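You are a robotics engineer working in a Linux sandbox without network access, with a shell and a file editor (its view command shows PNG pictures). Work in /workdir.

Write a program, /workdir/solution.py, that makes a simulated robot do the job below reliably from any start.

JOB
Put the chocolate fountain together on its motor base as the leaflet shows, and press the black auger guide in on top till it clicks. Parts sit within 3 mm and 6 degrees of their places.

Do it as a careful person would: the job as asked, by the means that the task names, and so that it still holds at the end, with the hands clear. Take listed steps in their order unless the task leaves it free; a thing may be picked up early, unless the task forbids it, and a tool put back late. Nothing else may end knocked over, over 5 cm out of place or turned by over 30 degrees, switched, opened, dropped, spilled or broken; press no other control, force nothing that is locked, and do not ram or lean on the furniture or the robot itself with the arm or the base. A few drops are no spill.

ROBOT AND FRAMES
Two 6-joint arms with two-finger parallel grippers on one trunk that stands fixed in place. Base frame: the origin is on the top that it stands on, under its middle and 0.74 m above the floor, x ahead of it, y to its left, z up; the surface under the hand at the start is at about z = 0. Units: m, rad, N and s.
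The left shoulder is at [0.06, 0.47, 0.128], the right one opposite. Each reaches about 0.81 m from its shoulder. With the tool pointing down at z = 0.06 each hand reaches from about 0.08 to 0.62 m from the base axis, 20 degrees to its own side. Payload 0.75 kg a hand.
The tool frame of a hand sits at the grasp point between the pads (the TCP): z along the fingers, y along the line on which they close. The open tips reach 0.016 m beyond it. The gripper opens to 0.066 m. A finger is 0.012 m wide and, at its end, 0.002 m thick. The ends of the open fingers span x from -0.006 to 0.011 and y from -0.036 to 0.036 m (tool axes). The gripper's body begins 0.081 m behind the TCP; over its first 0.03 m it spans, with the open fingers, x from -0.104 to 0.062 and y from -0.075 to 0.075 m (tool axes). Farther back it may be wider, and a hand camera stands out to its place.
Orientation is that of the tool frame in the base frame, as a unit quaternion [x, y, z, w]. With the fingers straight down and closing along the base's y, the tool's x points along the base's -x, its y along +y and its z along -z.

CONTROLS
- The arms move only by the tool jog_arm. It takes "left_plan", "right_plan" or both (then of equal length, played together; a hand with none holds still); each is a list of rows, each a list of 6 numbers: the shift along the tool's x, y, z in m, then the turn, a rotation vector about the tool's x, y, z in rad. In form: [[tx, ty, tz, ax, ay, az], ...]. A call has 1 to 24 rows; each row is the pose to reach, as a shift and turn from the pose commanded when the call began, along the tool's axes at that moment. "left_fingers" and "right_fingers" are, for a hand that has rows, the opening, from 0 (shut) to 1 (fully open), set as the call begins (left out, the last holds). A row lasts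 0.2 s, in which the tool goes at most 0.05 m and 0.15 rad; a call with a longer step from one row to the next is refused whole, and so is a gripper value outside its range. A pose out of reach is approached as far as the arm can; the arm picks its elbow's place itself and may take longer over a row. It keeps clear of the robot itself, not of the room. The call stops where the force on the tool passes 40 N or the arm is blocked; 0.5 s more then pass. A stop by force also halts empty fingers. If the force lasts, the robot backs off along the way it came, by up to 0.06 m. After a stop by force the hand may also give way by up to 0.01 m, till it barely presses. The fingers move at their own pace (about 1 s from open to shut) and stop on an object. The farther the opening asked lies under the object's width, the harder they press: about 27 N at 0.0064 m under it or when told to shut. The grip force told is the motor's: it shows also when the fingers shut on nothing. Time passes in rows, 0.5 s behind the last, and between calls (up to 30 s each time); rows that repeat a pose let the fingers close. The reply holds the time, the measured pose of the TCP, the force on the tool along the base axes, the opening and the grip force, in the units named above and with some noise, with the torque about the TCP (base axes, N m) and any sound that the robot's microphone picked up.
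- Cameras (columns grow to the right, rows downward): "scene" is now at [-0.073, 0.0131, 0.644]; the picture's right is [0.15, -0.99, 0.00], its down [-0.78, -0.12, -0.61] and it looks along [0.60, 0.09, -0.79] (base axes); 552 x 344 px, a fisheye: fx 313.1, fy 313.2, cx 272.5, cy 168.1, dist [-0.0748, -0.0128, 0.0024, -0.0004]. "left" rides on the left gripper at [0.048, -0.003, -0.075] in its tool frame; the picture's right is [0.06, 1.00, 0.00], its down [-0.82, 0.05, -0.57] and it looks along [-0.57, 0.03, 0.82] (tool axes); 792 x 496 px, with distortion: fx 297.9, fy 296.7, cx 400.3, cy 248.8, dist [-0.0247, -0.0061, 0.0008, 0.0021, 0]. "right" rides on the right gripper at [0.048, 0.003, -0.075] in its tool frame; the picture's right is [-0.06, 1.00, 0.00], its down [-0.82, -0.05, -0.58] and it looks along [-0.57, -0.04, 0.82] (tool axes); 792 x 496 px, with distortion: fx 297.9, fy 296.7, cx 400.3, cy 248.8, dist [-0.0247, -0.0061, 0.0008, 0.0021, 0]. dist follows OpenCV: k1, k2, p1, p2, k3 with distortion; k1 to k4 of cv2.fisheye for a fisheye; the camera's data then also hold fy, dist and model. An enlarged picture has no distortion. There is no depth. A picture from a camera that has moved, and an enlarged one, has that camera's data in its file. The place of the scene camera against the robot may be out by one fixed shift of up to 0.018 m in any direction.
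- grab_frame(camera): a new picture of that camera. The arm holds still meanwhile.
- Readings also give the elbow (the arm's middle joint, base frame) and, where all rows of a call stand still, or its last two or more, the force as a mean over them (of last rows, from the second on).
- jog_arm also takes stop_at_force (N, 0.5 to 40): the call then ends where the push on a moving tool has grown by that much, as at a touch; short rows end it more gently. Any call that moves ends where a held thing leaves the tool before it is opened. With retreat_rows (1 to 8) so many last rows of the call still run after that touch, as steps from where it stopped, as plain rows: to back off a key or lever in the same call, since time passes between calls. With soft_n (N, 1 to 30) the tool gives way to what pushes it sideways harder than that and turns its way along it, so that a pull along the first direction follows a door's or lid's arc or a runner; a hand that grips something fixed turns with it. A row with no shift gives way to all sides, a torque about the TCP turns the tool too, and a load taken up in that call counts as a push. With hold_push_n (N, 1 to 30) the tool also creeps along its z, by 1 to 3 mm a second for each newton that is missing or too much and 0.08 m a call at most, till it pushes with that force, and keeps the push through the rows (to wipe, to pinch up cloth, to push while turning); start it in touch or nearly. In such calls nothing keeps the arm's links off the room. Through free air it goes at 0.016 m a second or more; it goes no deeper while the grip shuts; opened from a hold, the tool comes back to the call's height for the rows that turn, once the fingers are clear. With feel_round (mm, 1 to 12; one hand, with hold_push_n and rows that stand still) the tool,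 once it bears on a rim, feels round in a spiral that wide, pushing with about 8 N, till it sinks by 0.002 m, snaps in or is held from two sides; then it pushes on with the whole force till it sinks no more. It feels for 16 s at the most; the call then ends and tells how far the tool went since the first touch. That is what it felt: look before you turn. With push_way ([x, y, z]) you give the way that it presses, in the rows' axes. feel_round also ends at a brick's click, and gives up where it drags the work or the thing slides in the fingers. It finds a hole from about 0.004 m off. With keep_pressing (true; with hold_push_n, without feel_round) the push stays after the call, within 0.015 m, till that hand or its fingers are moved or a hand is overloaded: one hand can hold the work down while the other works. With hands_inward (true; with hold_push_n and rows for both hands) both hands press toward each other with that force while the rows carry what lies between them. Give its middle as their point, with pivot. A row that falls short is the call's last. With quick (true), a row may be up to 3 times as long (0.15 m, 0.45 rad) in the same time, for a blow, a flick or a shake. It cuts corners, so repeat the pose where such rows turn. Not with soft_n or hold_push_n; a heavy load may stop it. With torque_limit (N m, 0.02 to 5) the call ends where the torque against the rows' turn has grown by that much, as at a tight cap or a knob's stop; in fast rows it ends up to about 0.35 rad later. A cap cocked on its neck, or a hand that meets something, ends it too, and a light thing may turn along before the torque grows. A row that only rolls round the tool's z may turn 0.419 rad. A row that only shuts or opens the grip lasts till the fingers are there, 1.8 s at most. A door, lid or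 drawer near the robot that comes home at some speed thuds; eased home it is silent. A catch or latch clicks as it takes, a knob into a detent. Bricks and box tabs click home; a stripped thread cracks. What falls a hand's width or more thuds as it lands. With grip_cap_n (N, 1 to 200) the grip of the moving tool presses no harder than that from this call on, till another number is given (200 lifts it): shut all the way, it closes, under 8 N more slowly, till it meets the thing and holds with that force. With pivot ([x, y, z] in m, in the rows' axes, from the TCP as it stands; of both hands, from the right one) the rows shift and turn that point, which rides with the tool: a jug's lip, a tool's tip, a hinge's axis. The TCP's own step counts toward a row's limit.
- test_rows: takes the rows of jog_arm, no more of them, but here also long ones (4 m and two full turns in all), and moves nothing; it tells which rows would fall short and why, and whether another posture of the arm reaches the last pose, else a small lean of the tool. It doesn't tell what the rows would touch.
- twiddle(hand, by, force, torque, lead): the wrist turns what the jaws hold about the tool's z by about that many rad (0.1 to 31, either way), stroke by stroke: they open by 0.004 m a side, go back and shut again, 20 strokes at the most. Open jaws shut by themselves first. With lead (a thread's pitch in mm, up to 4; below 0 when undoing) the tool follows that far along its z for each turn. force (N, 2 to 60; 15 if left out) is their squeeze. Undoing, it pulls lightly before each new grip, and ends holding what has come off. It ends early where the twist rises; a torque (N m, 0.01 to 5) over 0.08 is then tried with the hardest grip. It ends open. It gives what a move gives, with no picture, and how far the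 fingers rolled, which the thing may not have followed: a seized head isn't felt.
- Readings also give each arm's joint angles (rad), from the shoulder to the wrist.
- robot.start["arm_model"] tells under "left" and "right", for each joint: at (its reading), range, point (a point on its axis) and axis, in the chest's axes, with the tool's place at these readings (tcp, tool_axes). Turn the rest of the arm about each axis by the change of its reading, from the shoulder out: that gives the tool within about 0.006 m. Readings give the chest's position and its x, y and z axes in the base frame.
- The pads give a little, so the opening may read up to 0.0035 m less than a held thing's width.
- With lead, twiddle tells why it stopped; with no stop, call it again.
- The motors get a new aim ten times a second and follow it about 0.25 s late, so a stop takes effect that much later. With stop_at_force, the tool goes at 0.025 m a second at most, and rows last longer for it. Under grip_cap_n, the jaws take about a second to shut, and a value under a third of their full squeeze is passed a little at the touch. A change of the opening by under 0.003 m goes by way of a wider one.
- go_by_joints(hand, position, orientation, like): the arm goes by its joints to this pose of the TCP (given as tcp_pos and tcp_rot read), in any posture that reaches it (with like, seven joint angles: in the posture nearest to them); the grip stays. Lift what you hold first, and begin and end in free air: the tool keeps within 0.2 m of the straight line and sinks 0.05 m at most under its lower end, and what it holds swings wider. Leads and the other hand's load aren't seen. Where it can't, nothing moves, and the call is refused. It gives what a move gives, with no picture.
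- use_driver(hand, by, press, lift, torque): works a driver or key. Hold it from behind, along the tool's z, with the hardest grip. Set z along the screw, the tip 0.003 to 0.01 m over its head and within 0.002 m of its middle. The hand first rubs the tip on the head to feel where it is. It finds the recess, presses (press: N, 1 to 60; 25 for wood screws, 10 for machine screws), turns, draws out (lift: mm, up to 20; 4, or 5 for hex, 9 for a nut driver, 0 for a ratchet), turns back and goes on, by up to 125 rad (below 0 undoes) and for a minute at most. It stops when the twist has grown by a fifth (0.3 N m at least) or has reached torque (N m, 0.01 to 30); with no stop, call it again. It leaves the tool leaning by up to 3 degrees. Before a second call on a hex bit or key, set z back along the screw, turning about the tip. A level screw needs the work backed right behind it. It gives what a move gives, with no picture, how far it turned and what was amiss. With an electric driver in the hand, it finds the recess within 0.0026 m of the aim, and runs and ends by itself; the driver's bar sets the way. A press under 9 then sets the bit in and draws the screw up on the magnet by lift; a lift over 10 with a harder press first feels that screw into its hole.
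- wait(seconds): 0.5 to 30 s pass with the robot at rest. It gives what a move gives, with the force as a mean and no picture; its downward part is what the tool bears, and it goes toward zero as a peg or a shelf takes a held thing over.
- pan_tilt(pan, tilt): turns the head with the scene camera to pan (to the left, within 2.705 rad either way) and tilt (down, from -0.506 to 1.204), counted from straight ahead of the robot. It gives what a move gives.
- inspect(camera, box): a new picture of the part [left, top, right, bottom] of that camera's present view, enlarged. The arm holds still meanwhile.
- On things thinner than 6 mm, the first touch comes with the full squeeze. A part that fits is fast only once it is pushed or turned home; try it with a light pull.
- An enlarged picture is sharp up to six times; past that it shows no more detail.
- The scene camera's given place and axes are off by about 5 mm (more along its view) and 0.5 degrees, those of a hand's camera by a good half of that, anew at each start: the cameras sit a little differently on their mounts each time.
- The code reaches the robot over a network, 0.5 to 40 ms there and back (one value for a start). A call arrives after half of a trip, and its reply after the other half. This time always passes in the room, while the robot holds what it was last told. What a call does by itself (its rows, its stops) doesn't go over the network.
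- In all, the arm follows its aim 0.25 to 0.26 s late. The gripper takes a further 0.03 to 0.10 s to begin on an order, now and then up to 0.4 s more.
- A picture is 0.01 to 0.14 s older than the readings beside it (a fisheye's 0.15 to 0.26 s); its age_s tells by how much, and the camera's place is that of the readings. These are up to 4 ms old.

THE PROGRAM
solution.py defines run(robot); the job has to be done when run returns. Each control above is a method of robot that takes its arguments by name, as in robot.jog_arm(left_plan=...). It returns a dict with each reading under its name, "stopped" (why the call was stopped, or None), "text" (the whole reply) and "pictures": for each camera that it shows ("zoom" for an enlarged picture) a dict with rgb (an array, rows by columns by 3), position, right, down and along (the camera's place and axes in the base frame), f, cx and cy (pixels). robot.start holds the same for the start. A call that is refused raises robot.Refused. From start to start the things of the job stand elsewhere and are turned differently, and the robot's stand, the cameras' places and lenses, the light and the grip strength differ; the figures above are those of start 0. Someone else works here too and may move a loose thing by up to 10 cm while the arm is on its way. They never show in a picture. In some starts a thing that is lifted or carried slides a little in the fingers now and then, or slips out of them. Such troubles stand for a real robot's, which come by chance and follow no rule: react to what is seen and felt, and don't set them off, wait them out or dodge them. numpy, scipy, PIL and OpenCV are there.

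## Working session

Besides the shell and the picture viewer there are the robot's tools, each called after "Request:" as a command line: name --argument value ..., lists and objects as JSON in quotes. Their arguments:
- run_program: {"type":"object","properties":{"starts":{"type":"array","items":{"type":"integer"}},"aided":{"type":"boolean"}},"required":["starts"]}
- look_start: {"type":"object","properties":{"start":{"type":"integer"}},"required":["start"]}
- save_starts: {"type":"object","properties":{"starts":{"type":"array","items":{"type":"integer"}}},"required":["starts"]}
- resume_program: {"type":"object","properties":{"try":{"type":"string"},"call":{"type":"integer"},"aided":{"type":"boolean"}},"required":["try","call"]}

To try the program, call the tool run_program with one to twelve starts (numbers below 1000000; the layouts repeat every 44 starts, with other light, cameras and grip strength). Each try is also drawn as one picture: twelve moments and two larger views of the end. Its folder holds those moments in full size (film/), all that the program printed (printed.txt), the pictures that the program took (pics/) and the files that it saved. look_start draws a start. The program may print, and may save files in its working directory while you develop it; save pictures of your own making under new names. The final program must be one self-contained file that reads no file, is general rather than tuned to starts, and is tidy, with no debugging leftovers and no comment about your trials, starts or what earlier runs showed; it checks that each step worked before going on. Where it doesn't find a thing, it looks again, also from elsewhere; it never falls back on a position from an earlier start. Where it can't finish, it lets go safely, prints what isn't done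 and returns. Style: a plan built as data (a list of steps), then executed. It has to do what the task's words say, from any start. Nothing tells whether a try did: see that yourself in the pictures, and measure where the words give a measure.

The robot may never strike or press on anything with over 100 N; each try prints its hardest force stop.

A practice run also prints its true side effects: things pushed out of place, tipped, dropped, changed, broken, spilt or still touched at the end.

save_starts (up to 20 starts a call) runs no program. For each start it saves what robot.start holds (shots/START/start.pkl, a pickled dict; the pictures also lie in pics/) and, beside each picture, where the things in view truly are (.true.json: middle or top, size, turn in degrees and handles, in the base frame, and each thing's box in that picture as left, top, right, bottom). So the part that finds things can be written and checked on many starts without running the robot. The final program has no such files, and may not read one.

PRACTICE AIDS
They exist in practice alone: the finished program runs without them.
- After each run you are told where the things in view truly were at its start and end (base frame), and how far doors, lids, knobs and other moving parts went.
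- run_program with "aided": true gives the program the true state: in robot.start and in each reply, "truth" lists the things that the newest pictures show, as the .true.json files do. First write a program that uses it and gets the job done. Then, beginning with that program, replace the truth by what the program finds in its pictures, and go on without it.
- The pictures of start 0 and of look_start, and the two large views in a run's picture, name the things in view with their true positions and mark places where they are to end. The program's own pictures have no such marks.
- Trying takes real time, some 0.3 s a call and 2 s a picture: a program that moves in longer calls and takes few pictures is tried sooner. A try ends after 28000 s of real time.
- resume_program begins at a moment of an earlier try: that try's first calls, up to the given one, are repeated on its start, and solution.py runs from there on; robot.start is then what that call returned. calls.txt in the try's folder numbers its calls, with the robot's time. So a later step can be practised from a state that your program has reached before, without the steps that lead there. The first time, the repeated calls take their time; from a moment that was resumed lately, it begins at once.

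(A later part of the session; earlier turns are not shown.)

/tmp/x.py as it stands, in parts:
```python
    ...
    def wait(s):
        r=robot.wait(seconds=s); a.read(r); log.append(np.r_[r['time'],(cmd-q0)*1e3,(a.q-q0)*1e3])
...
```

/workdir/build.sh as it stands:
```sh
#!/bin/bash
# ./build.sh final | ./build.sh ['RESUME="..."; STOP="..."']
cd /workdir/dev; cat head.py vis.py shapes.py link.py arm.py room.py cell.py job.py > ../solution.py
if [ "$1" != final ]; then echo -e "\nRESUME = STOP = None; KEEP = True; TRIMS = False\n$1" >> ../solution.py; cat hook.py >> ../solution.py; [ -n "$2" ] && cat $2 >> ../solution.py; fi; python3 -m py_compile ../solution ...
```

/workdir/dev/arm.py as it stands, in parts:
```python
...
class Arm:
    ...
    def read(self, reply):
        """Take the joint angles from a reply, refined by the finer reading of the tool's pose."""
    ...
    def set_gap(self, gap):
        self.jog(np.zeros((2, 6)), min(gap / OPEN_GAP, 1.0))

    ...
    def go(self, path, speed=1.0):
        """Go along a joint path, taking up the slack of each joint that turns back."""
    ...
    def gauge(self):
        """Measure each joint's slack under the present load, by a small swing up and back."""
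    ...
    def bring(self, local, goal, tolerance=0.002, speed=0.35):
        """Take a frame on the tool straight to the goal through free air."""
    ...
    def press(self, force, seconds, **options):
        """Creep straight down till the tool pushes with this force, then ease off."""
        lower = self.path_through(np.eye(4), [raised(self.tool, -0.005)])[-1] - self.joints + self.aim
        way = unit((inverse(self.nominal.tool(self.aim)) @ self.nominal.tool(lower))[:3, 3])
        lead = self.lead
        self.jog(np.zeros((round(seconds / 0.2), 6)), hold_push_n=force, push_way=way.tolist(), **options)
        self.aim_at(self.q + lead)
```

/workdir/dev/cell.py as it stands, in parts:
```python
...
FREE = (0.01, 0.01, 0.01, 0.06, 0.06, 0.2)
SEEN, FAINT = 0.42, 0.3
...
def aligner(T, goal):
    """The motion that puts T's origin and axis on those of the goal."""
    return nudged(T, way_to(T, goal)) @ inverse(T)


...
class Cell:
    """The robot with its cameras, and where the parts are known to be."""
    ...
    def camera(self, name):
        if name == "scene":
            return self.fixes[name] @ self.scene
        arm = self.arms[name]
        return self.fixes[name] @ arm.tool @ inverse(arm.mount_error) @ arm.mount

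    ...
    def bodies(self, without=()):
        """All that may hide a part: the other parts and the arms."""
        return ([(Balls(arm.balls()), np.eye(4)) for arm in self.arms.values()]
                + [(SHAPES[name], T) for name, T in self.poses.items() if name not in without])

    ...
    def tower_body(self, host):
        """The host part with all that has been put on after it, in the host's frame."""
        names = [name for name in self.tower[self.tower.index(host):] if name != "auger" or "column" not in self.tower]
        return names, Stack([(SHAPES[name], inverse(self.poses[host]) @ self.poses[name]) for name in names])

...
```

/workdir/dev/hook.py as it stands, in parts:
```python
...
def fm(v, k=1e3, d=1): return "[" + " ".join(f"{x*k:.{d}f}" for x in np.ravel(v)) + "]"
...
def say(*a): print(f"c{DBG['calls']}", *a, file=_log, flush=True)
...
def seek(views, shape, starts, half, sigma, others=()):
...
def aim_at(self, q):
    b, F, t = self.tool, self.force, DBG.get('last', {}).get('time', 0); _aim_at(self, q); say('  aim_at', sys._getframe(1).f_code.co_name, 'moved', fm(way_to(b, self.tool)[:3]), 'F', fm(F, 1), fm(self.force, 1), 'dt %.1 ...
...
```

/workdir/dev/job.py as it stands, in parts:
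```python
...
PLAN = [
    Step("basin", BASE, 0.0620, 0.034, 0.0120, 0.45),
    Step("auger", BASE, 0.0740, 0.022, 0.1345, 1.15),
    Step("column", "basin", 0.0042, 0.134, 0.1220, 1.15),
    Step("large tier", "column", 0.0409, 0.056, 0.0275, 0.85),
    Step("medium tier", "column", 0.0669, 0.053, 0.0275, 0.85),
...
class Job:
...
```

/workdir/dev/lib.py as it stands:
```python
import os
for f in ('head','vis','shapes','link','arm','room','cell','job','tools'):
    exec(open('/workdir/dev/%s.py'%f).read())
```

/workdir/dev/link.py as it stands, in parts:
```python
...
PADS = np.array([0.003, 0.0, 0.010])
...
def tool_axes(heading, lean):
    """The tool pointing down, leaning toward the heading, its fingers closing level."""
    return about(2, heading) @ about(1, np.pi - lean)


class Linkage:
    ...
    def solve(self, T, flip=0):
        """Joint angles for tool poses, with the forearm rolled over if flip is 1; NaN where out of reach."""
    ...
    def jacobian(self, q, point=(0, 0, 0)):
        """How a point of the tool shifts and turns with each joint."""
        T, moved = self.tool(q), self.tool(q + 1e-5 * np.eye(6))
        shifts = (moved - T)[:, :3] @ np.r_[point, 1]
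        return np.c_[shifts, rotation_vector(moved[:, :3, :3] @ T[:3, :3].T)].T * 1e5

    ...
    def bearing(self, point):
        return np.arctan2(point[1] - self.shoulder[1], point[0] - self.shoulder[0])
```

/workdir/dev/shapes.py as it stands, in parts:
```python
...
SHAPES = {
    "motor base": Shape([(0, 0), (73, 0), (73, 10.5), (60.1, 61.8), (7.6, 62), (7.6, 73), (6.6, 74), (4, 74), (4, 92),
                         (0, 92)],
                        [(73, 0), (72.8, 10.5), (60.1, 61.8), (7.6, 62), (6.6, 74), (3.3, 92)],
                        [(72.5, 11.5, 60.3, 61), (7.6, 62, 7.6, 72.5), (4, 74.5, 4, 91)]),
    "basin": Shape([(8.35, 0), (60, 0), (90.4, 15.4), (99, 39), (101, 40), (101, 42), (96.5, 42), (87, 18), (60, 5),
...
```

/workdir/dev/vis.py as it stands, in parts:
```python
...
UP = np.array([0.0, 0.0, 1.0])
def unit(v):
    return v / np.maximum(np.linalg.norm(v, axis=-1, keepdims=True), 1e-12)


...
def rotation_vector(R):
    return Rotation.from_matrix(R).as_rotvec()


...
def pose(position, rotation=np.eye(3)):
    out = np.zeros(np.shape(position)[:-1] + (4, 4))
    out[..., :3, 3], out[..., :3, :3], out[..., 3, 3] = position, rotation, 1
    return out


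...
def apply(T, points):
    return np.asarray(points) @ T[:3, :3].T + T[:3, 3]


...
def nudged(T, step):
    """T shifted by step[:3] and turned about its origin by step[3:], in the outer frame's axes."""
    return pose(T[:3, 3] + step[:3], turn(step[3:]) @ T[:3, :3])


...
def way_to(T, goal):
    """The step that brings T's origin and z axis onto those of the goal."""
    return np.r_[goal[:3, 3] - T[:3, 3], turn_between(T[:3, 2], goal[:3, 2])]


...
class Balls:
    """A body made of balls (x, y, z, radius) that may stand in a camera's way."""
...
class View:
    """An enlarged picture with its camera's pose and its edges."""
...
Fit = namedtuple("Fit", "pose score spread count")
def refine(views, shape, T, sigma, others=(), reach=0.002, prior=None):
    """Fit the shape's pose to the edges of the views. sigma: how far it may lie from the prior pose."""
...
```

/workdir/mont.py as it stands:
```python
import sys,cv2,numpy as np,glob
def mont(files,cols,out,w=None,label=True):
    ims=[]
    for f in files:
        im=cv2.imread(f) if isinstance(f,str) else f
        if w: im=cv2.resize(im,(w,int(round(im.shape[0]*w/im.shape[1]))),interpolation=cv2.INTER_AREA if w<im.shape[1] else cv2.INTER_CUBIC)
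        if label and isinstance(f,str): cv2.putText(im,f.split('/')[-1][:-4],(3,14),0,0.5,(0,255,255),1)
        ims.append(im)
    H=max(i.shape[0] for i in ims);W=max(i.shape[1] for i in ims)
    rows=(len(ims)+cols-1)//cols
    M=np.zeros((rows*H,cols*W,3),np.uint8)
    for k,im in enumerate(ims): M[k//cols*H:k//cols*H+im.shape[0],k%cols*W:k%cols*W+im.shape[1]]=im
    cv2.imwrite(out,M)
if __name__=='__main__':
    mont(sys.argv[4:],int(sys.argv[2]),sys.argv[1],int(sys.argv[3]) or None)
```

```bash
cd /workdir; sed -n '/===== auger guide/,$p' runs/020_start5/dbg.txt | grep -v MOVED | cut -c1-220; echo; sed -n '/===== auger guide/,/c497/p' runs/020_start2/dbg.txt | cut -c1-200 | head -22;  sed -n '/===== crown/,/TROUBLE/p' runs/020_start8/dbg.txt | cut -c1-200 | head -8
```

```text
c447 ===== auger guide state_447 real 980s cpu 39s {'left': '[-3 12 -7 35 37 -67]', 'right': '[11 -1 -0 -32 27 -37]'}
c448 #141 follow_tower Stack score 0.67 n764 moved [0.3 0.2 -0.4 -0.0 0.4]
c448 move auger guide 0.15 left [-1.39 0.76 0.96 0.00 0.87 -0.00] [-1.11 -0.03 1.47 0.00 1.14 0.00] [62 60]
c450 #142 train_on_tower Stack score 0.70 n404 moved [0.1 -0.8 -1.2 -4.8 -3.9]
c451 #143 train_on_tower Stack score 0.70 n606 moved [-0.5 -0.6 -0.1 -3.8 1.3]
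c452   left travel miss [6.1 -4.8 22.0 -40.3 -12.2] F [-1.6 10.4 1.2] gap [66.0]
c453   aim_at gauge moved [0.1 -0.7 -0.2] F [-1.6 10.4 1.2] [-1.3 12.2 -0.2] dt 0.7
c457   gauge 5 [7.1 16.3 4.2 1.0 1.0 5.4] q [-1.39 0.78 0.97 -0.04 0.83 0.07] lead [-0.2 -24.6 -11.1 -1.7 0.5 1.9]
c459 #144 look_before_grip auger guide score 0.70 n226 moved [0.7 0.1 0.2 4.4 1.1]
c460   fingers 0.043399999999999994 gap [42.9]
c461   left bring miss [-0.9 0.1 -0.0 1.4 -2.4] F [-0.4 -2.5 2.2] gap [42.9]
c463 #145 look_before_grip auger guide score 0.67 n292 moved [0.0 -0.0 -0.1 0.7 -0.2]
c464   left pick miss [3.1 0.7 -1.1 -5.8 -0.6] F [0.0 0.1 2.1] gap [42.9]
c466 #146 look_before_grip auger guide score 0.61 n306 moved [-0.2 -0.4 -0.2 0.2 0.6]
c467   left land miss [-1.4 1.4 -2.5 7.9 1.4] F [1.0 -1.3 2.6] gap [42.9]
c469 #147 look_before_grip auger guide score 0.62 n300 moved [0.0 0.2 0.3 2.4 -0.7]
c470   left land miss [-0.3 -1.2 1.3 -0.3 -0.6] F [-0.3 -1.0 2.7] gap [42.9]
c472 #148 look_before_grip auger guide score 0.60 n311 moved [0.0 -0.1 -0.2 1.5 0.6]
c473   fingers 0.0 gap [16.5]
c474   left pick miss [-0.0 0.5 -3.1 -1.5 -1.4] F [0.3 -0.3 -3.9] gap [16.5]
c476 #149 check_grip auger guide score 0.67 n191 moved [1.1 -0.3 1.8 -7.6 -1.4]
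c477   left travel miss [1.3 -3.0 -6.7 22.5 16.5] F [3.1 -5.7 2.9] gap [16.5]
c478   aim_at gauge moved [0.6 0.9 -0.1] F [3.1 -5.7 2.9] [0.8 -4.8 0.7] dt 0.7
c480   gauge 3 [8.2 8.9 4.9 2.0 1.0 7.3] q [-1.10 -0.06 1.49 -0.03 1.09 0.06] lead [-0.4 -16.5 -9.8 -0.1 -4.4 -1.4]
c482 #150 check_grip auger guide score 0.64 n192 moved [0.1 0.4 0.4 -2.1 3.6]
c486 #152 sight auger guide score 0.61 n381 moved [0.2 0.1 -0.4 17.7 -5.2] SEAT [3.5 4.3 67.4 -6.2 -15.4] ERR [-0.7 -0.6 0.8] tilt 1 A [-1.7 -0.2 2.4] [0.0 0.4 -0.3] [-0.3 0.7 0.7]
c487   left bring miss [2.6 0.7 -1.0 2.0 -2.6] F [-1.7 2.2 0.7] gap [16.5]
c488   left bring miss [-4.0 -1.3 -0.8 -0.1 5.5] F [-0.3 -2.1 2.9] gap [16.5]
c489   left land miss [0.0 -0.2 -0.6 3.0 0.2] F [-1.1 -0.8 1.6] gap [16.5]
c493 #154 sight auger guide score 0.56 n536 moved [0.2 0.3 -0.2 -13.3 -1.0] SEAT [0.1 0.4 14.1 -16.1 -0.4] ERR [-0.9 -0.3 0.5] tilt 1 A [-1.5 -0.1 2.5] [0.0 -0.3 -0.1] [-0.2 0.8 0.9]
c495   aim_at press moved [0.2 -0.1 0.5] F [0.2 0.0 8.9] [-0.6 -0.1 3.6] dt 0.7
c495   press (7, 3.6)  F [-0.6 -0.1 3.6] gap [16.5] z 236.3
c499 #156 sight auger guide score 0.57 n383 moved [-1.3 2.0 -0.4 -25.4 -11.2] SEAT [0.4 -1.0 1.6 -66.1 -23.4] ERR [-1.0 1.1 -0.1] tilt 2 A [-2.8 2.1 2.1] [-1.2 2.1 -0.4] [-1.4 3.1 0.4]
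c501   aim_at press moved [0.1 0.3 0.2] F [0.1 1.3 12.7] [0.5 0.3 2.3] dt 0.8
c501   press (10, 2.0)  F [0.5 0.3 2.3] gap [16.5] z 236.7
c503   aim_at press moved [-0.2 0.2 0.2] F [-0.4 2.5 15.9] [-0.3 2.4 1.1] dt 0.7
c503   press (14, 2.0)  F [-0.3 2.4 1.1] gap [16.5] z 237.2
c505   aim_at press moved [-0.4 0.7 0.3] F [-1.2 2.8 21.2] [-1.8 3.6 1.6] dt 0.8
c505   press (19, 2.0)  F [-1.8 3.6 1.6] gap [16.3] z 237.6
c506 TEXT heard: snap
c507   aim_at press moved [1.0 0.6 -0.1] F [-1.0 4.2 22.2] [0.4 1.5 3.0] dt 0.8
c507   press (25, 2.0)  F [0.4 1.5 3.0] gap [16.5] z 235.9
c508   fingers 0.036500000000000005 gap [36.5]
c509   left rise miss [0.6 -0.8 5.5 -11.3 -6.8] F [0.1 -0.8 -3.6] gap [36.5]
c510   left travel miss [-0.4 -1.3 -2.3 -11.9 11.2] F [4.1 -0.9 3.1] gap [36.5]
c511   fingers 0.066 gap [65.6]
c514 #157 inspect auger guide score 0.68 n310 moved [-0.5 0.7 -1.3 68.9 21.4] SEAT [-0.1 -0.3 0.2 2.9 -2.1] ERR [-0.1 -0.3 0.6] tilt 0 A [-0.6 -0.2 2.7] [0.9 0.0 -0.3]
c514 END real 1157s

c458 ===== auger guide state_458 real 1002s cpu 39s {'left': '[0 11 -8 10 35 -42]', 'right': '[2 2 -4 -12 33 66]'}
c459 #142 follow_tower Stack score 0.67 n734 moved [0.5 0.1 -0.3 0.7 1.5]
c459 move auger guide 0.48 left [-1.36 0.26 1.50 0.36 1.15 -1.03] [-0.93 0.28 1.01 0.00 1.43 -0.00] [134 60]
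c461 #143 train_on_tower Stack score 0.75 n400 moved [-0.9 0.0 -1.0 -4.4 -0.0]
c462 #144 train_on_tower Stack score 0.73 n606 moved [-0.4 0.4 -0.1 -1.5 -1.2]
c463   left travel miss [1.8 -0.8 12.5 -26.6 -10.3] F [-2.1 7.4 -1.4] gap [66.0]
c464   aim_at gauge moved [-0.0 -0.1 0.1] F [-2.1 7.4 -1.4] [-1.4 6.8 -1.0] dt 0.7
c466   gauge 3 [4.4 10.7 7.8 2.4 1.8 6.5] q [-1.36 0.28 1.50 0.36 1.12 -0.99] lead [0.1 -18.2 -9.2 3.5 -3.3 -3.1]
c468 #145 look_before_grip auger guide score 0.67 n226 moved [-3.1 1.5 2.1 10.5 1.3]
c469   fingers 0.043399999999999994 gap [43.1]
c470   left bring miss [0.6 0.5 -0.1 0.6 0.2] F [0.1 -0.9 2.6] gap [43.1]
c472 #146 look_before_grip auger guide score 0.47 n284 moved [0.2 -0.3 -0.9 -8.3 -1.7]
c473   left pick miss [-0.2 0.7 -1.3 1.7 -0.7] F [-0.9 -1.3 3.0] gap [43.1]
c475 #147 look_before_grip auger guide score 0.42 n309 moved [0.3 0.0 -0.3 2.6 1.2]
c475 TROUBLE the auger guide isn't where it was
c476   left rise miss [-1.0 -0.8 0.7 -2.3 -2.6] F [0.3 -0.4 -4.2] gap [43.1]
c477   left travel miss [1.7 -1.1 -1.7 -15.2 8.5] F [5.5 -1.8 3.2] gap [43.1]
c478   fingers 0.066 gap [66.0]
c479 #148 confirm auger guide score 0.74 n160 moved [2.3 0.5 0.6 -0.1 -0.1]
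c479 ===== auger guide state_479 real 1040s cpu 41s {'left': '[1 11 -4 11 29 -46]', 'right': '[2 2 -4 -10 32 66]'}
c480 #149 follow_tower Stack score 0.68 n727 moved [-0.6 -0.2 -0.2 0.5 2.8]
c480 move auger guide 0.49 left [-1.36 0.25 1.50 0.36 1.15 -1.03] [-0.93 0.28 1.01 0.00 1.43 0.00] [134 60]
c396 ===== crown state_396 real 840s cpu 36s {'left': '[-1 7 4 -9 23 -37]', 'right': '[-6 3 -1 26 5 -25]'}
c397 #124 follow_tower Stack score 0.75 n623 moved [0.1 -0.1 -0.4 0.8 -5.6]
c397 move crown 1.22 left [-1.37 0.81 0.89 0.00 0.89 0.00] [-1.22 -0.15 1.65 -0.54 1.82 1.84] [60 60]
c399 #125 train_on_tower Stack score 0.34 n286 moved [2.5 0.7 -43.7 -20.8 -26.5]
c400 #126 train_on_tower Stack score 0.29 n502 moved [0.2 -3.2 11.4 42.5 13.1]
c400 TROUBLE the right hand's camera doesn't see the tower
c401 ===== crown state_401 real 848s cpu 37s {'left': '[-1 7 4 -9 23 -37]', 'right': '[-9 8 -17 46 19 -12]'}
c402 #128 follow_tower Stack score 0.75 n623 moved [-0.0 0.0 -0.4 0.9 -5.5]
```

```bash
cd /workdir; grep -h -A2 "heard" runs/020_*/dbg.txt | grep press | cut -c1-120; python3 - <<'EOF'
import re,glob,numpy as np,collections
E=collections.defaultdict(list)
for f in sorted(glob.glob('/workdir/runs/020_*/dbg.txt')):
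    for l in open(f):
        m=re.search(r'#(\d+) (sight|inspect) (.*) score ([\d.]+).*SEAT \[(.*?)\] ERR \[(.*?)\]',l)
        if m: E[m[3]].append([float(m[4])]+[float(x) for x in m[6].split()]+[float(m[5].split()[2]), f.split('/')[-2][9:]+'#'+m[1]])
for k,v in E.items():
    a=np.array([x[:5] for x in v]); print(k,len(a),'score %.2f min %.2f'%(a[:,0].mean(),a[:,0].min()),'rms',np.sqrt((a[:,1:4]**2).mean(0)).round(1), [(x[5],x[1:4]) for x in v if np.hypot(x[1],x[2])>2.2][:6])
EOF
python3 mont.py v/a.png 3 520 runs/020_start8/dbg/125_0.jpg runs/020_start8/dbg/126_0.jpg runs/020_start8/dbg/129_0.jpg runs/020_start2/dbg/147_0.jpg runs/020_start2/dbg/146_0.jpg runs/020_start5/dbg/156_1.jpg
```

```text
c546   aim_at press moved [0.3 -0.3 0.1] F [2.0 -1.8 12.4] [3.5 -3.2 3.9] dt 0.8
c546   press (10, 2.0)  F [3.5 -3.2 3.9] gap [16.7] z 238.4
c507   aim_at press moved [1.0 0.6 -0.1] F [-1.0 4.2 22.2] [0.4 1.5 3.0] dt 0.8
c507   press (25, 2.0)  F [0.4 1.5 3.0] gap [16.5] z 235.9
c512   aim_at press moved [-0.1 0.0 0.0] F [0.7 0.5 14.1] [1.2 1.5 3.1] dt 0.8
c512   press (10, 2.0)  F [1.2 1.5 3.1] gap [16.4] z 238.6
c508   aim_at press moved [-0.0 0.1 0.1] F [0.9 -0.3 14.1] [-0.3 0.7 -2.4] dt 0.7
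c508   press (10, 2.0)  F [-0.3 0.7 -2.4] gap [16.6] z 237.2
basin 20 score 0.58 min 0.47 rms [1.1 0.5 0.6] []
auger 21 score 0.53 min 0.45 rms [1.1 2.6 0.7] [('8#37', [-2.6, 8.6, -1.9]), ('8#39', [-1.9, 7.8, -2.4])]
column 38 score 0.51 min 0.31 rms [0.8 1.1 1.1] [('5#63', [1.0, -2.5, -1.3]), ('5#65', [0.5, -3.0, -1.3]), ('5#67', [1.2, -2.7, -1.3]), ('7#59', [0.8, 2.6, -1.7]), ('7#61', [1.8, 2.2, -1.8])]
large tier 21 score 0.62 min 0.49 rms [0.6 0.4 0.6] []
medium tier 18 score 0.67 min 0.49 rms [0.5 0.5 0.4] []
small tier 17 score 0.66 min 0.46 rms [0.6 0.6 0.4] []
crown 16 score 0.64 min 0.55 rms [0.6 0.7 0.4] []
auger guide 17 score 0.59 min 0.49 rms [0.6 0.6 0.5] []
```

View /workdir/v/a.png

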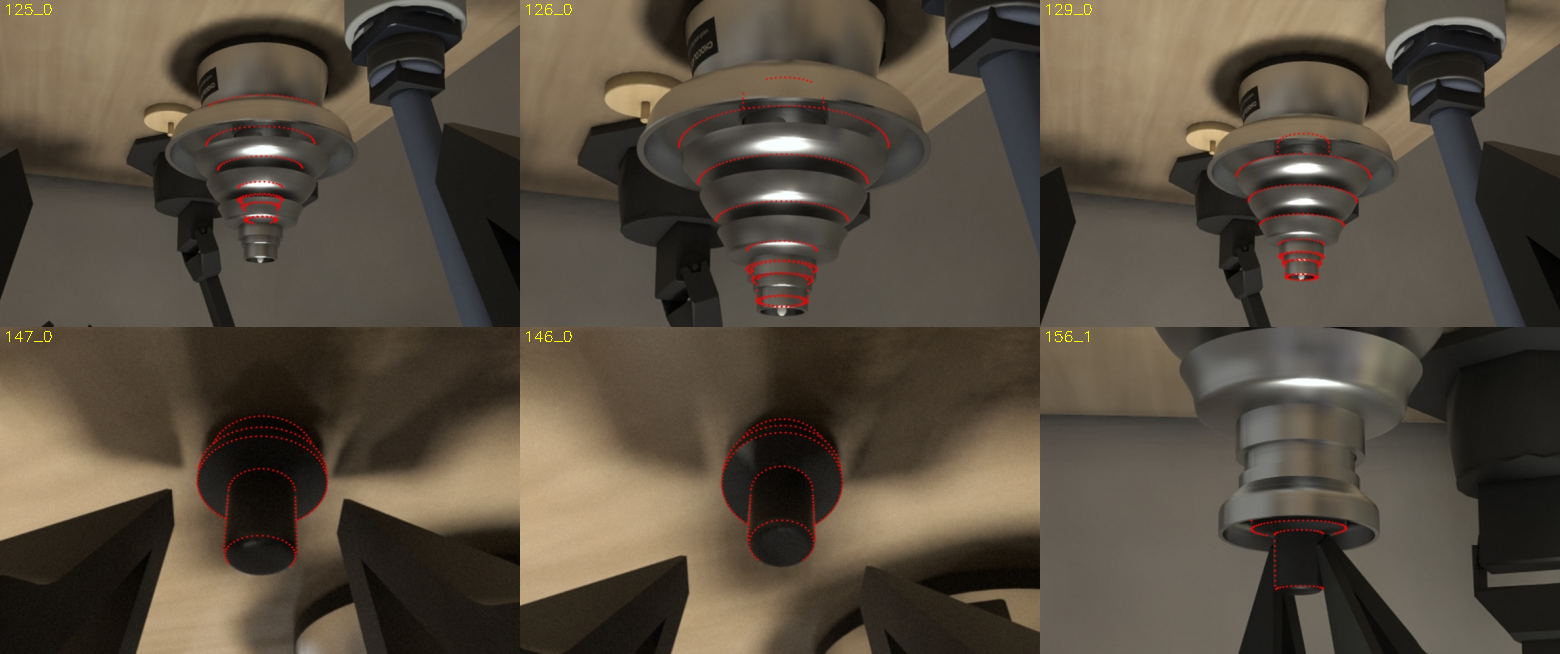

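```bash
cd /workdir; grep -h -E "#(35|37|39|41|43) " runs/020_start8/dbg.txt | cut -c1-230; grep -h -E "#(59|61|63|65|67) " runs/020_start5/dbg.txt runs/020_start7/dbg.txt| cut -c1-230; python3 mont.py v/a.png 3 520 runs/020_start8/dbg/037_?.jpg runs/020_start5/dbg/065_?.jpg runs/020_start7/dbg/059_?.jpg
```

```text
c103 #35 check_grip auger score 0.60 n18 moved [-4.6 2.6 3.8 29.8 31.4]
c107 #37 sight auger score 0.52 n323 moved [-0.2 12.3 -1.4 -4.6 -24.9] SEAT [-3.4 12.5 48.1 -0.5 -3.3] ERR [-2.6 8.6 -1.9] tilt 1 A [1.0 0.8 -1.5] [-1.4 4.1 -1.6] [0.5 0.9 -3.5]
c113 #39 sight auger score 0.55 n406 moved [-0.1 -0.4 0.2 10.8 5.2] SEAT [0.5 0.2 22.6 5.1 8.2] ERR [-1.9 7.8 -2.4] tilt 1 A [-0.3 -0.1 0.2] [-1.7 4.8 -1.9] no
c119 #41 sight auger score 0.52 n453 moved [-2.2 -4.3 1.4 26.0 35.4] SEAT [2.3 -5.6 17.5 21.6 28.9] ERR [0.4 0.8 -0.6] tilt 2 A [-0.2 0.2 0.1] [-1.8 4.9 -1.9] [-0.7 -8.6 0.0]
c124 #43 sight auger score 0.52 n489 moved [0.1 -0.3 -0.1 -2.9 -0.9] SEAT [0.5 -0.9 21.2 -1.6 -3.5] ERR [0.2 1.2 -0.8] tilt 1 A [-0.0 0.1 -0.2] [-1.7 4.8 -1.9] [-2.5 -8.1 6.1]
c183 #59 check_grip column score 0.73 n641 moved [-0.0 0.3 0.3 -0.5 0.6]
c187 #61 sight column score 0.56 n1093 moved [-1.0 1.7 -1.2 -4.6 -4.9] SEAT [3.6 3.6 179.7 -4.1 -4.0] ERR [0.3 -1.1 -1.1] tilt 0 A [-0.7 0.1 -1.1] [0.0 -0.5 0.3] [-0.9 1.8 -1.9]
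c193 #63 sight column score 0.48 n1439 moved [1.3 -2.1 -0.2 6.6 2.5] SEAT [0.9 -2.3 132.5 2.2 0.1] ERR [1.0 -2.5 -1.3] tilt 0 A [-0.2 0.2 -1.5] [0.1 -0.3 -0.1] [0.6 -1.5 -1.0]
c199 #65 sight column score 0.52 n1439 moved [-1.0 0.6 -0.0 3.7 -0.7] SEAT [-1.3 -0.0 134.5 0.1 -3.0] ERR [0.5 -3.0 -1.3] tilt 0 A [-0.4 0.1 -1.3] [0.1 -0.3 -0.1] [-0.5 0.4 -0.5]
c204 #67 sight column score 0.49 n1447 moved [0.8 -0.6 0.1 -0.2 -0.0] SEAT [0.8 0.1 134.5 -1.7 4.7] ERR [1.2 -2.7 -1.3] tilt 0 A [0.3 0.3 -1.7] [0.1 -0.4 -0.0] [0.1 -0.3 -0.9]
c196 #59 sight column score 0.52 n1475 moved [-1.2 2.8 -0.4 0.5 8.5] SEAT [-2.2 2.5 134.1 -0.8 12.8] ERR [0.8 2.6 -1.7] tilt 1 A [0.6 0.3 -1.6] [-0.0 -0.4 -0.1] [-0.9 2.6 -1.3]
c202 #61 sight column score 0.51 n1485 moved [0.2 -0.0 -0.0 1.6 2.1] SEAT [-0.4 0.2 133.0 -0.2 3.6] ERR [1.8 2.2 -1.8] tilt 0 A [1.1 0.4 -2.0] [0.0 -0.4 -0.2] [0.3 0.6 -1.4]
c208 #63 sight column score 0.51 n1533 moved [-0.3 -0.6 0.5 -0.4 2.5] SEAT [-0.4 -0.2 76.7 -0.6 5.5] ERR [1.0 0.8 -1.1] tilt 0 A [0.6 0.1 -1.5] [-0.0 -0.4 -0.3] [0.1 0.0 -0.4]
c213 #65 sight column score 0.48 n1565 moved [0.5 -1.5 0.8 -1.9 -5.6] SEAT [0.6 -1.8 81.9 -2.2 -6.7] ERR [1.1 -0.6 0.1] tilt 0 A [0.6 0.1 -1.5] [-0.1 -0.4 -0.3] [0.2 0.2 -0.7]
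c218 #67 sight column score 0.51 n1576 moved [-0.6 2.0 -0.9 1.7 5.1] SEAT [-1.0 1.8 81.8 1.5 3.1] ERR [1.2 1.7 -1.0] tilt 0 A [1.1 0.1 -2.0] [-0.0 -0.4 -0.3] [-0.3 1.4 -0.9]
```

View /workdir/v/a.png

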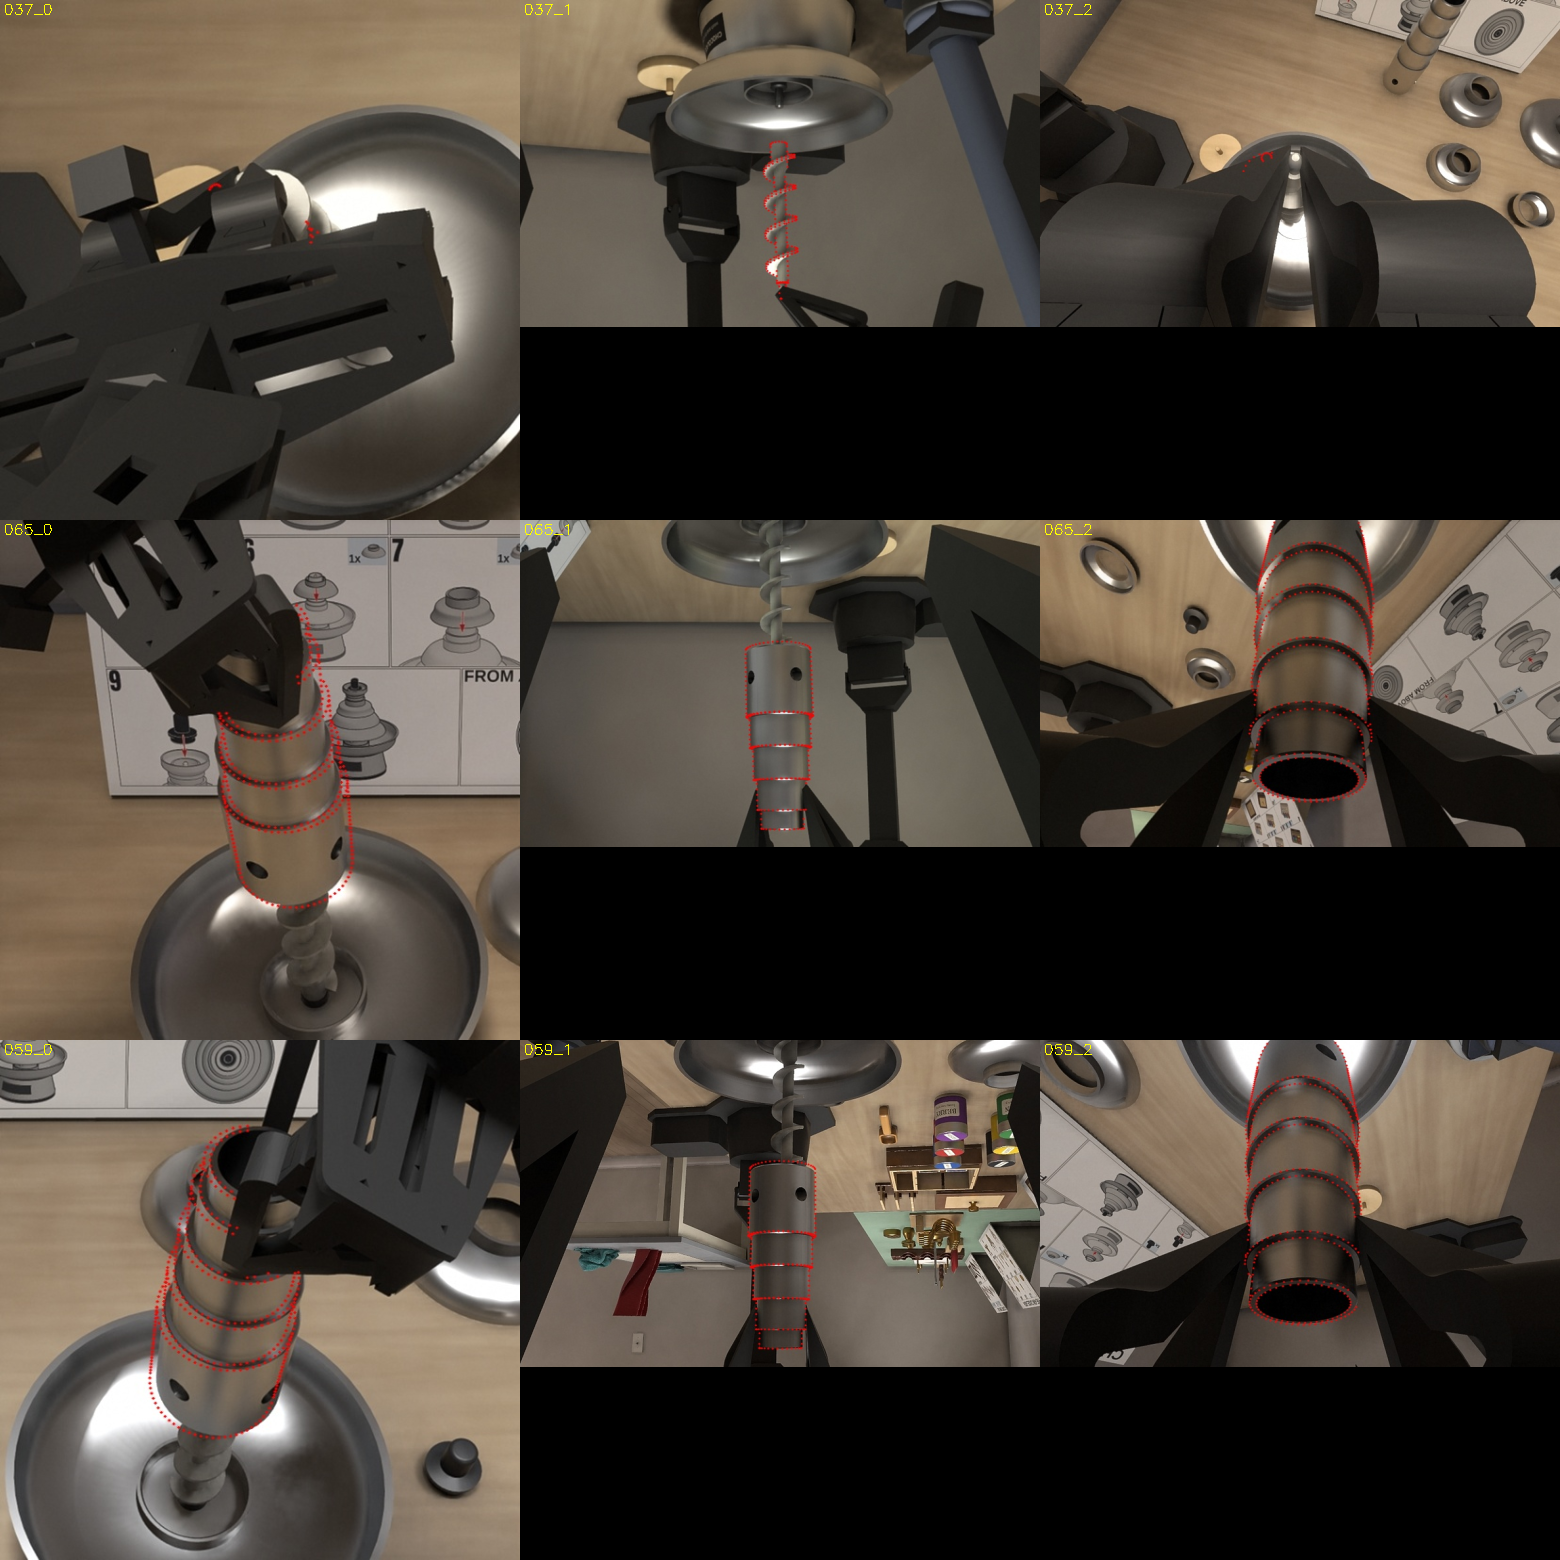

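```bash
cd /workdir; cat dev/data.py dev/tools.py; cat > dev/fuse.py <<'EOF'
exec(open('/workdir/dev/lib.py').read())
import glob,pickle,sys,collections
TR={'motor base':'fountain motor base','basin':'fountain basin','column':'fountain column'}
STEP={s.part:s for s in PLAN}
def load(f):
    d=pickle.load(open(f,'rb'))
    d['views']=[View(dict(rgb=cv2.imdecode(p[0],1),f=p[1],cx=p[2],cy=p[3]),raw) for p,raw in zip(d['pics'],d['raw'])]
    c=Cell.__new__(Cell); c.poses=d['poses']; c.tower=d['tower']
    balls=[(Balls(o),T) for o,T in d['others'] if not isinstance(o,str)]
    c.bodies=lambda without=(): balls+[(SHAPES[n],T) for n,T in c.poses.items() if n not in without]
    d['cell']=c; st=d['step']=STEP[d['name']]
    a,b=(d['truth'][TR.get(k,k)] for k in (st.part,st.host))
    d['mid']=apply(c.poses[st.host],UP*SHAPES[st.host].height/2)+np.array(a['centre'])-b['centre']
    return d
def samples(pat,who=('sight',)):
    import re
    for g in sorted(glob.glob('/workdir/runs/%s/dbg.txt'%pat)):
        for l in open(g):
            m=re.search(r'#(\d+) (\w+) .* ERR',l)
            if m and m[2] in who: yield g[:-4]+'/%03d.pkl'%int(m[1])
def one(f):
    d=load(f); c=d['cell']; st=d['step']; shape=SHAPES[st.part]; out=[]
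    names,body=c.tower_body(st.host); T=c.poses[st.host]
    for k,v in enumerate(d['views']):
        if k==2: a=seek([v],body,[T],(d['half'][0],)*3,FREE[:5]+(1e-4,),c.bodies(names))
        else: a=refine([v],body,T,(0.002,)*3+(0.01,0.01,1e-4),c.bodies(names),0.003)
        if a.score>SEEN and a.count>50: v.camera=aligner(a.pose,T)@v.camera
        p=refine([v],shape,d['pose'],FREE,c.bodies([st.part]),0.004)
        out.append(dict(a=a,p=p,eye=v.camera[:3,3]))
    return dict(f=f,name=st.part,T=T,mid=d['mid'],joint=d['pose'],views=out)
if __name__=='__main__':
    from multiprocessing import Pool
    R=Pool(2).map(one,list(samples(sys.argv[1])))
    pickle.dump([dict(r,views=[dict(v,a=tuple(v['a']),p=tuple(v['p'])) for v in r['views']]) for r in R],open('/workdir/v/fuse.pkl','wb'))
    E=collections.defaultdict(list)
    for r in R:
        for k,v in enumerate(r['views']):
            if v['p'].count<40 or v['a'].count<50: continue
            e=apply(v['p'].pose,UP*SHAPES[r['name']].height/2)-r['mid']; ray=unit(r['mid']-v['eye']); side=unit(np.cross(ray,UP)); up=np.cross(side,ray)
            E[r['name'],k].append(np.r_[e@ray,e@side,e@up,np.sqrt(ray@v['p'].spread[:3,:3]@ray),np.sqrt(ray@v['a'].spread[:3,:3]@ray),np.sqrt(side@v['a'].spread[:3,:3]@side),np.sqrt(v['a'].spread[3,3]+v['a'].spread[4,4]),v['a'].count/1e3]*1e3)
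    for k in sorted(E):
        a=np.array(E[k]); print('%-12s'%k[0],k[1],'n%2d'%len(a),'mean',a[:,:3].mean(0).round(1),'sd',a[:,:3].std(0).round(1),'pred',np.median(a[:,3:],0).round(2))
EOF
cd dev; time python3 fuse.py '020_*'
```

```text
exec(open('/workdir/dev/lib.py').read()); exec(open('/workdir/dev/tune.py').read())
def load(f):
    d=pickle.load(open(f,'rb'))
    d['views']=[View(dict(rgb=cv2.imdecode(p,1),f=f_,cx=cx,cy=cy),cam) for p,f_,cx,cy,cam in d['pics']]
    d['others']=[(SHAPES[o] if isinstance(o,str) else Balls(o),T) for o,T in d['others']]
    d['file']=f; return d
def samples(name,runs,who=None):
    out=[]
    for r in runs:
        for f in sorted(glob.glob(f'/workdir/runs/{r}*/dbg/*.pkl')):
            d=pickle.load(open(f,'rb'))
            if d['name']==name and (who is None or d['who'] in who): out.append(load(f))
    return out
def singles(S): return [[[v],d['pose'],d['others']] for d in S for v in d['views']]
import pickle,glob,sys,os
sys.path.insert(0,'/workdir')
from mont import mont
np.set_printoptions(precision=4,suppress=True,linewidth=170)
TRUE={'motor base':'fountain motor base','basin':'fountain basin','column':'fountain column'}
def overlay(view,items,others=(),scale=1,crop=None):
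    im=cv2.cvtColor(view.rgb,cv2.COLOR_RGB2BGR)
    if scale!=1: im=cv2.resize(im,None,fx=scale,fy=scale,interpolation=cv2.INTER_CUBIC)
    allp=[]
    for k,(sh,T) in enumerate(items):
        P,N=outline(view,sh,T,[o for j,o in enumerate(items) if j!=k]+list(others),spacing=7/scale)
        U=(view.project(P)+0.5)*scale-0.5; allp.append(U)
        for u in U: cv2.circle(im,tuple(int(x) for x in np.round(u*16)),12,[(0,0,255),(0,255,0),(255,255,0),(255,0,255)][k%4],-1,cv2.LINE_AA,4)
    if crop is not None and len(allp[0]):
        U=allp[0]; c=(U.min(0)+U.max(0))/2; s=(U.max(0)-U.min(0)).max()/2*crop
        M=np.float32([[1,0,s-c[0]],[0,1,s-c[1]]]); im=cv2.warpAffine(im,M,(int(2*s),int(2*s)))
    return im
auger        0 n16 mean [ 3.4 -0.5 -0. ] sd [1.5 1.1 1.2] pred [  6.06   0.99   0.36   7.45 380.5 ]
auger        1 n17 mean [3.  0.5 0. ] sd [0.9 0.9 0.4] pred [  1.86   0.77   0.18   2.23 656.  ]
auger        2 n10 mean [ 0.4 -0.3  0.2] sd [1.1 1.1 2. ] pred [  0.56   1.55   0.78  31.84 123.5 ]
auger guide  0 n13 mean [-1.2  0.1 -0.8] sd [1.6 0.9 1.3] pred [  5.88   0.64   0.16   2.51 657.  ]
auger guide  1 n13 mean [-0.3  0.1  0.4] sd [2.2 0.6 0.2] pred [  4.8    0.75   0.3    3.37 673.  ]
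auger guide  2 n13 mean [-1.4 -0.   0.1] sd [0.7 0.6 0.7] pred [  1.16   0.28   0.18   2.77 497.  ]
basin        0 n14 mean [-2.6 -0.4 -0.9] sd [0.5 0.3 0.5] pred [  0.8    1.87   0.34  12.86 121.  ]
basin        1 n16 mean [-3.4 -0.2 -0.4] sd [1.3 0.7 0.3] pred [  0.66   1.07   0.29   7.03 247.5 ]
basin        2 n 2 mean [-0.4  1.  -1.1] sd [0.9 0.  0.4] pred [ 0.26  2.29  1.59 46.26 54.5 ]
column       0 n34 mean [6.9 0.1 0.5] sd [1.1 0.4 0.4] pred [  1.82   0.77   0.13   5.35 450.5 ]
column       1 n34 mean [ 6.2 -0.  -0.5] sd [1.6 0.5 0.5] pred [  1.26   0.78   0.13   2.51 547.5 ]
column       2 n33 mean [2.1 0.3 0. ] sd [0.9 0.6 1. ] pred [  0.16   1.26   0.23  35.48 122.  ]
crown        0 n12 mean [2.2 0.3 0.1] sd [1.5 0.5 0.7] pred [  6.8    0.69   0.17   3.09 438.5 ]
crown        1 n12 mean [ 0.9  0.2 -0.3] sd [1.3 0.6 0.2] pred [  2.53   1.02   0.41   5.53 415.5 ]
crown        2 n12 mean [ 0.2  0.4 -0.4] sd [0.4 0.4 0.4] pred [  0.3    0.43   0.22   4.32 361.5 ]
large tier   0 n12 mean [ 2.1  0.  -0.1] sd [1.1 0.3 0.7] pred [  1.85   1.78   0.51   9.75 140.  ]
large tier   1 n17 mean [-1.4  0.2 -0.1] sd [1.  0.4 0.4] pred [  1.05   0.88   0.25   6.83 310.  ]
large tier   2 n13 mean [-0.4 -0.2 -0.3] sd [0.8 0.5 0.5] pred [  0.25   1.49   1.21  14.5  169.  ]
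medium tier  0 n14 mean [ 1.7  0.  -0.1] sd [1.2 0.5 0.6] pred [  1.78   1.04   0.29   8.14 130.5 ]
medium tier  1 n14 mean [-1.   0.2 -0. ] sd [0.8 0.4 0.3] pred [  1.52   0.84   0.32   6.25 418.5 ]
medium tier  2 n12 mean [ 0.5  0.1 -0.3] sd [1.  1.  0.5] pred [  0.2    0.42   0.33   5.06 141.5 ]
small tier   0 n13 mean [1.2 0.  0.1] sd [1.2 0.3 0.4] pred [  3.02   0.9    0.21   5.22 279.  ]
small tier   1 n13 mean [-0.9  0.1 -0.1] sd [1.1 0.6 0.3] pred [  1.71   0.76   0.29   5.72 389.  ]
small tier   2 n13 mean [ 0.1 -0.   0.4] sd [1.6 0.4 1.1] pred [  0.23   0.62   0.23   7.92 225.  ]
real	0m23.706s
user	0m43.330s
sys	0m1.122s
```

```bash
cd /workdir/dev; cat > fuse2.py <<'EOF'
exec(open('/workdir/dev/lib.py').read())
import pickle,collections
R=pickle.load(open('/workdir/v/fuse.pkl','rb'))
def skew(v): return np.cross(np.eye(3),v)
def fuse(r,ka=1,depth=0.012,floor=0.0003,use=(0,1,2),kp=1,rot=0.003):
    T=r['joint']; N=np.diag(1/np.array(FREE)**2)/4; b=np.zeros(6)
    for k,v in enumerate(r['views']):
        a,p=Fit(*v['a']),Fit(*v['p'])
        if k not in use or p.count<20 or p.score<0.25: continue
        if k==2 and not(a.score>SEEN and a.count>50): continue
        A=np.eye(6); A[:3,3:]=-skew(T[:3,3]-r['T'][:3,3])
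        ray=np.r_[T[:3,3]-v['eye'],0,0,0]
        C=kp*p.spread+ka*A@a.spread@A.T+np.outer(ray,ray)*depth**2+np.diag([floor**2]*3+[rot**2]*3)
        W=np.linalg.inv(C); N=N+W; b=b+W@np.r_[p.pose[:3,3]-T[:3,3],rotation_vector(p.pose[:3,:3]@T[:3,:3].T)]
    return nudged(T,np.linalg.solve(N,b)),np.linalg.inv(N)
print(np.cross([1,0,0],[0,1,0]), skew(np.array([1.,0,0]))@[0,1,0])
for tag,fn in [('joint',lambda r:(r['joint'],None)),('f',fuse),('ka4',lambda r:fuse(r,4)),('ka4 d2',lambda r:fuse(r,4,0.02)),('ka4 kp4',lambda r:fuse(r,4,kp=4)),('two',lambda r:fuse(r,use=(0,1))),('no scene',lambda r:fuse(r,4,use=(1,2))),('no watcher',lambda r:fuse(r,4,use=(0,2)))]:
    E=collections.defaultdict(list)
    for r in R:
        T,C=fn(r); E[r['name']].append(apply(T,UP*SHAPES[r['name']].height/2)-r['mid'])
    print('%-10s'%tag,' | '.join('%s %.1f %.1f z%.1f'%(k[:5],np.sqrt((np.array(v)[:,:2]**2).sum(1).mean())*1e3,np.linalg.norm(np.array(v)[:,:2],axis=1).max()*1e3,np.array(v)[:,2].mean()*1e3) for k,v in E.items()))
EOF
python3 fuse2.py
```

```text
[0 0 1] [0. 0. 1.]
joint      basin 1.2 1.9 z-0.4 | auger 3.1 9.0 z-0.5 | colum 1.4 3.1 z-0.9 | large 0.8 1.4 z-0.1 | mediu 0.7 1.2 z-0.0 | small 0.9 2.0 z-0.1 | crown 0.9 1.2 z-0.3 | auger 0.9 1.5 z0.4
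f          basin 1.0 1.5 z-0.9 | auger 2.8 9.8 z0.1 | colum 0.7 1.4 z0.4 | large 0.7 1.1 z-0.1 | mediu 0.8 1.3 z-0.1 | small 0.6 1.2 z-0.1 | crown 0.9 1.3 z-0.3 | auger 1.0 1.5 z0.3
ka4        basin 1.0 1.6 z-0.9 | auger 2.7 9.2 z0.1 | colum 0.7 1.3 z0.5 | large 0.7 1.1 z-0.1 | mediu 0.8 1.4 z-0.1 | small 0.6 1.2 z-0.1 | crown 0.9 1.3 z-0.3 | auger 1.0 1.5 z0.3
ka4 d2     basin 1.0 1.6 z-0.9 | auger 2.8 9.3 z0.2 | colum 0.7 1.3 z0.5 | large 0.7 1.1 z-0.1 | mediu 0.8 1.4 z-0.1 | small 0.7 1.2 z-0.1 | crown 0.9 1.3 z-0.3 | auger 1.0 1.5 z0.2
ka4 kp4    basin 0.9 1.5 z-0.9 | auger 2.8 9.6 z0.0 | colum 0.7 1.4 z0.2 | large 0.7 1.1 z-0.1 | mediu 0.8 1.3 z-0.1 | small 0.6 1.1 z-0.1 | crown 0.9 1.3 z-0.3 | auger 1.0 1.5 z0.3
two        basin 0.9 1.5 z-0.8 | auger 2.8 9.8 z0.2 | colum 0.7 1.4 z0.4 | large 0.7 1.3 z-0.1 | mediu 0.8 1.3 z-0.1 | small 0.7 1.4 z-0.2 | crown 0.9 1.5 z-0.3 | auger 1.1 2.1 z0.2
no scene   basin 3.0 4.9 z0.6 | auger 2.2 4.7 z-0.2 | colum 1.8 4.6 z0.4 | large 1.2 3.8 z-0.0 | mediu 1.0 2.1 z-0.1 | small 0.8 1.3 z-0.0 | crown 0.9 1.4 z-0.3 | auger 1.0 1.8 z0.4
no watcher basin 1.9 2.8 z1.2 | auger 3.3 10.1 z-1.0 | colum 2.0 5.9 z-0.2 | large 1.0 2.5 z-0.7 | mediu 1.0 2.2 z-0.7 | small 1.0 2.9 z-0.3 | crown 0.9 1.3 z-0.2 | auger 1.1 1.4 z0.1
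```

```bash
cd /workdir
cat > dev/x_k.py <<'EOF'

def run(robot):
    job = Job(robot); cell = job.cell; arm = cell.arms['right']; rb = job.robot
    K = np.array([43, 265, 227, 10.4, 37, 10.4])
    arm.aim_at(arm.q - (0, 0.015, 0.01, 0, 0, 0)); arm.set_gap(0)
    p = np.array([0.275, -0.19, 0.10]); rec = []
    for lean, turn_ in ((0.5, 0.0), (0.3, 0.8)):
        R = tool_axes(arm.linkage.bearing(p) + turn_, lean)
        arm.go([arm.linkage.solve(pose(p, R))]); arm.gauge()
        arm.bring(np.eye(4), pose((0.275, -0.19, 0.04), R), 0.003)
        arm.press(3, 3.0); base = arm.aim; T0 = arm.tool
        for F in [(0, 0, -5), (0, 0, -10), (0, 0, -15), (0, 0, -20), (4, 0, -20), (0, 4, -20), (-4, 0, -20), (0, -4, -20), (0, 0, -10), (0, 0, 0)]:
            J = arm.nominal.jacobian(arm.q, PADS)
            arm.aim_at(base + J[:3].T @ F / K)
            r = rb.wait(seconds=1.0); arm.read(r)
            w = np.r_[r['right_ft_force'], r['right_torque']]
            tau = arm.nominal.jacobian(arm.q).T @ w
            rec.append(np.r_[tau, arm.aim - arm.q, lean])
            say(F, 'F', fm(w[:3], 1), 'T', fm(w[3:], 1, 2), 'moved', fm(way_to(T0, arm.tool)[:5]))
        arm.go([arm.linkage.solve(pose(p, R))], 0.3)
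    rec = np.array(rec)
    for j in range(6):
        A = np.c_[-rec[:, 6 + j], rec[:, 12] == 0.5, rec[:, 12] == 0.3]
        x = np.linalg.lstsq(A, rec[:, j], rcond=None)[0]; say('K', j, '%.1f' % x[0], 'resid %.3f' % (A @ x - rec[:, j]).std(), 'range %.2f' % np.ptp(rec[:, j]))
EOF
./build.sh '' /workdir/dev/x_k.py
```

```text
(no output)
```

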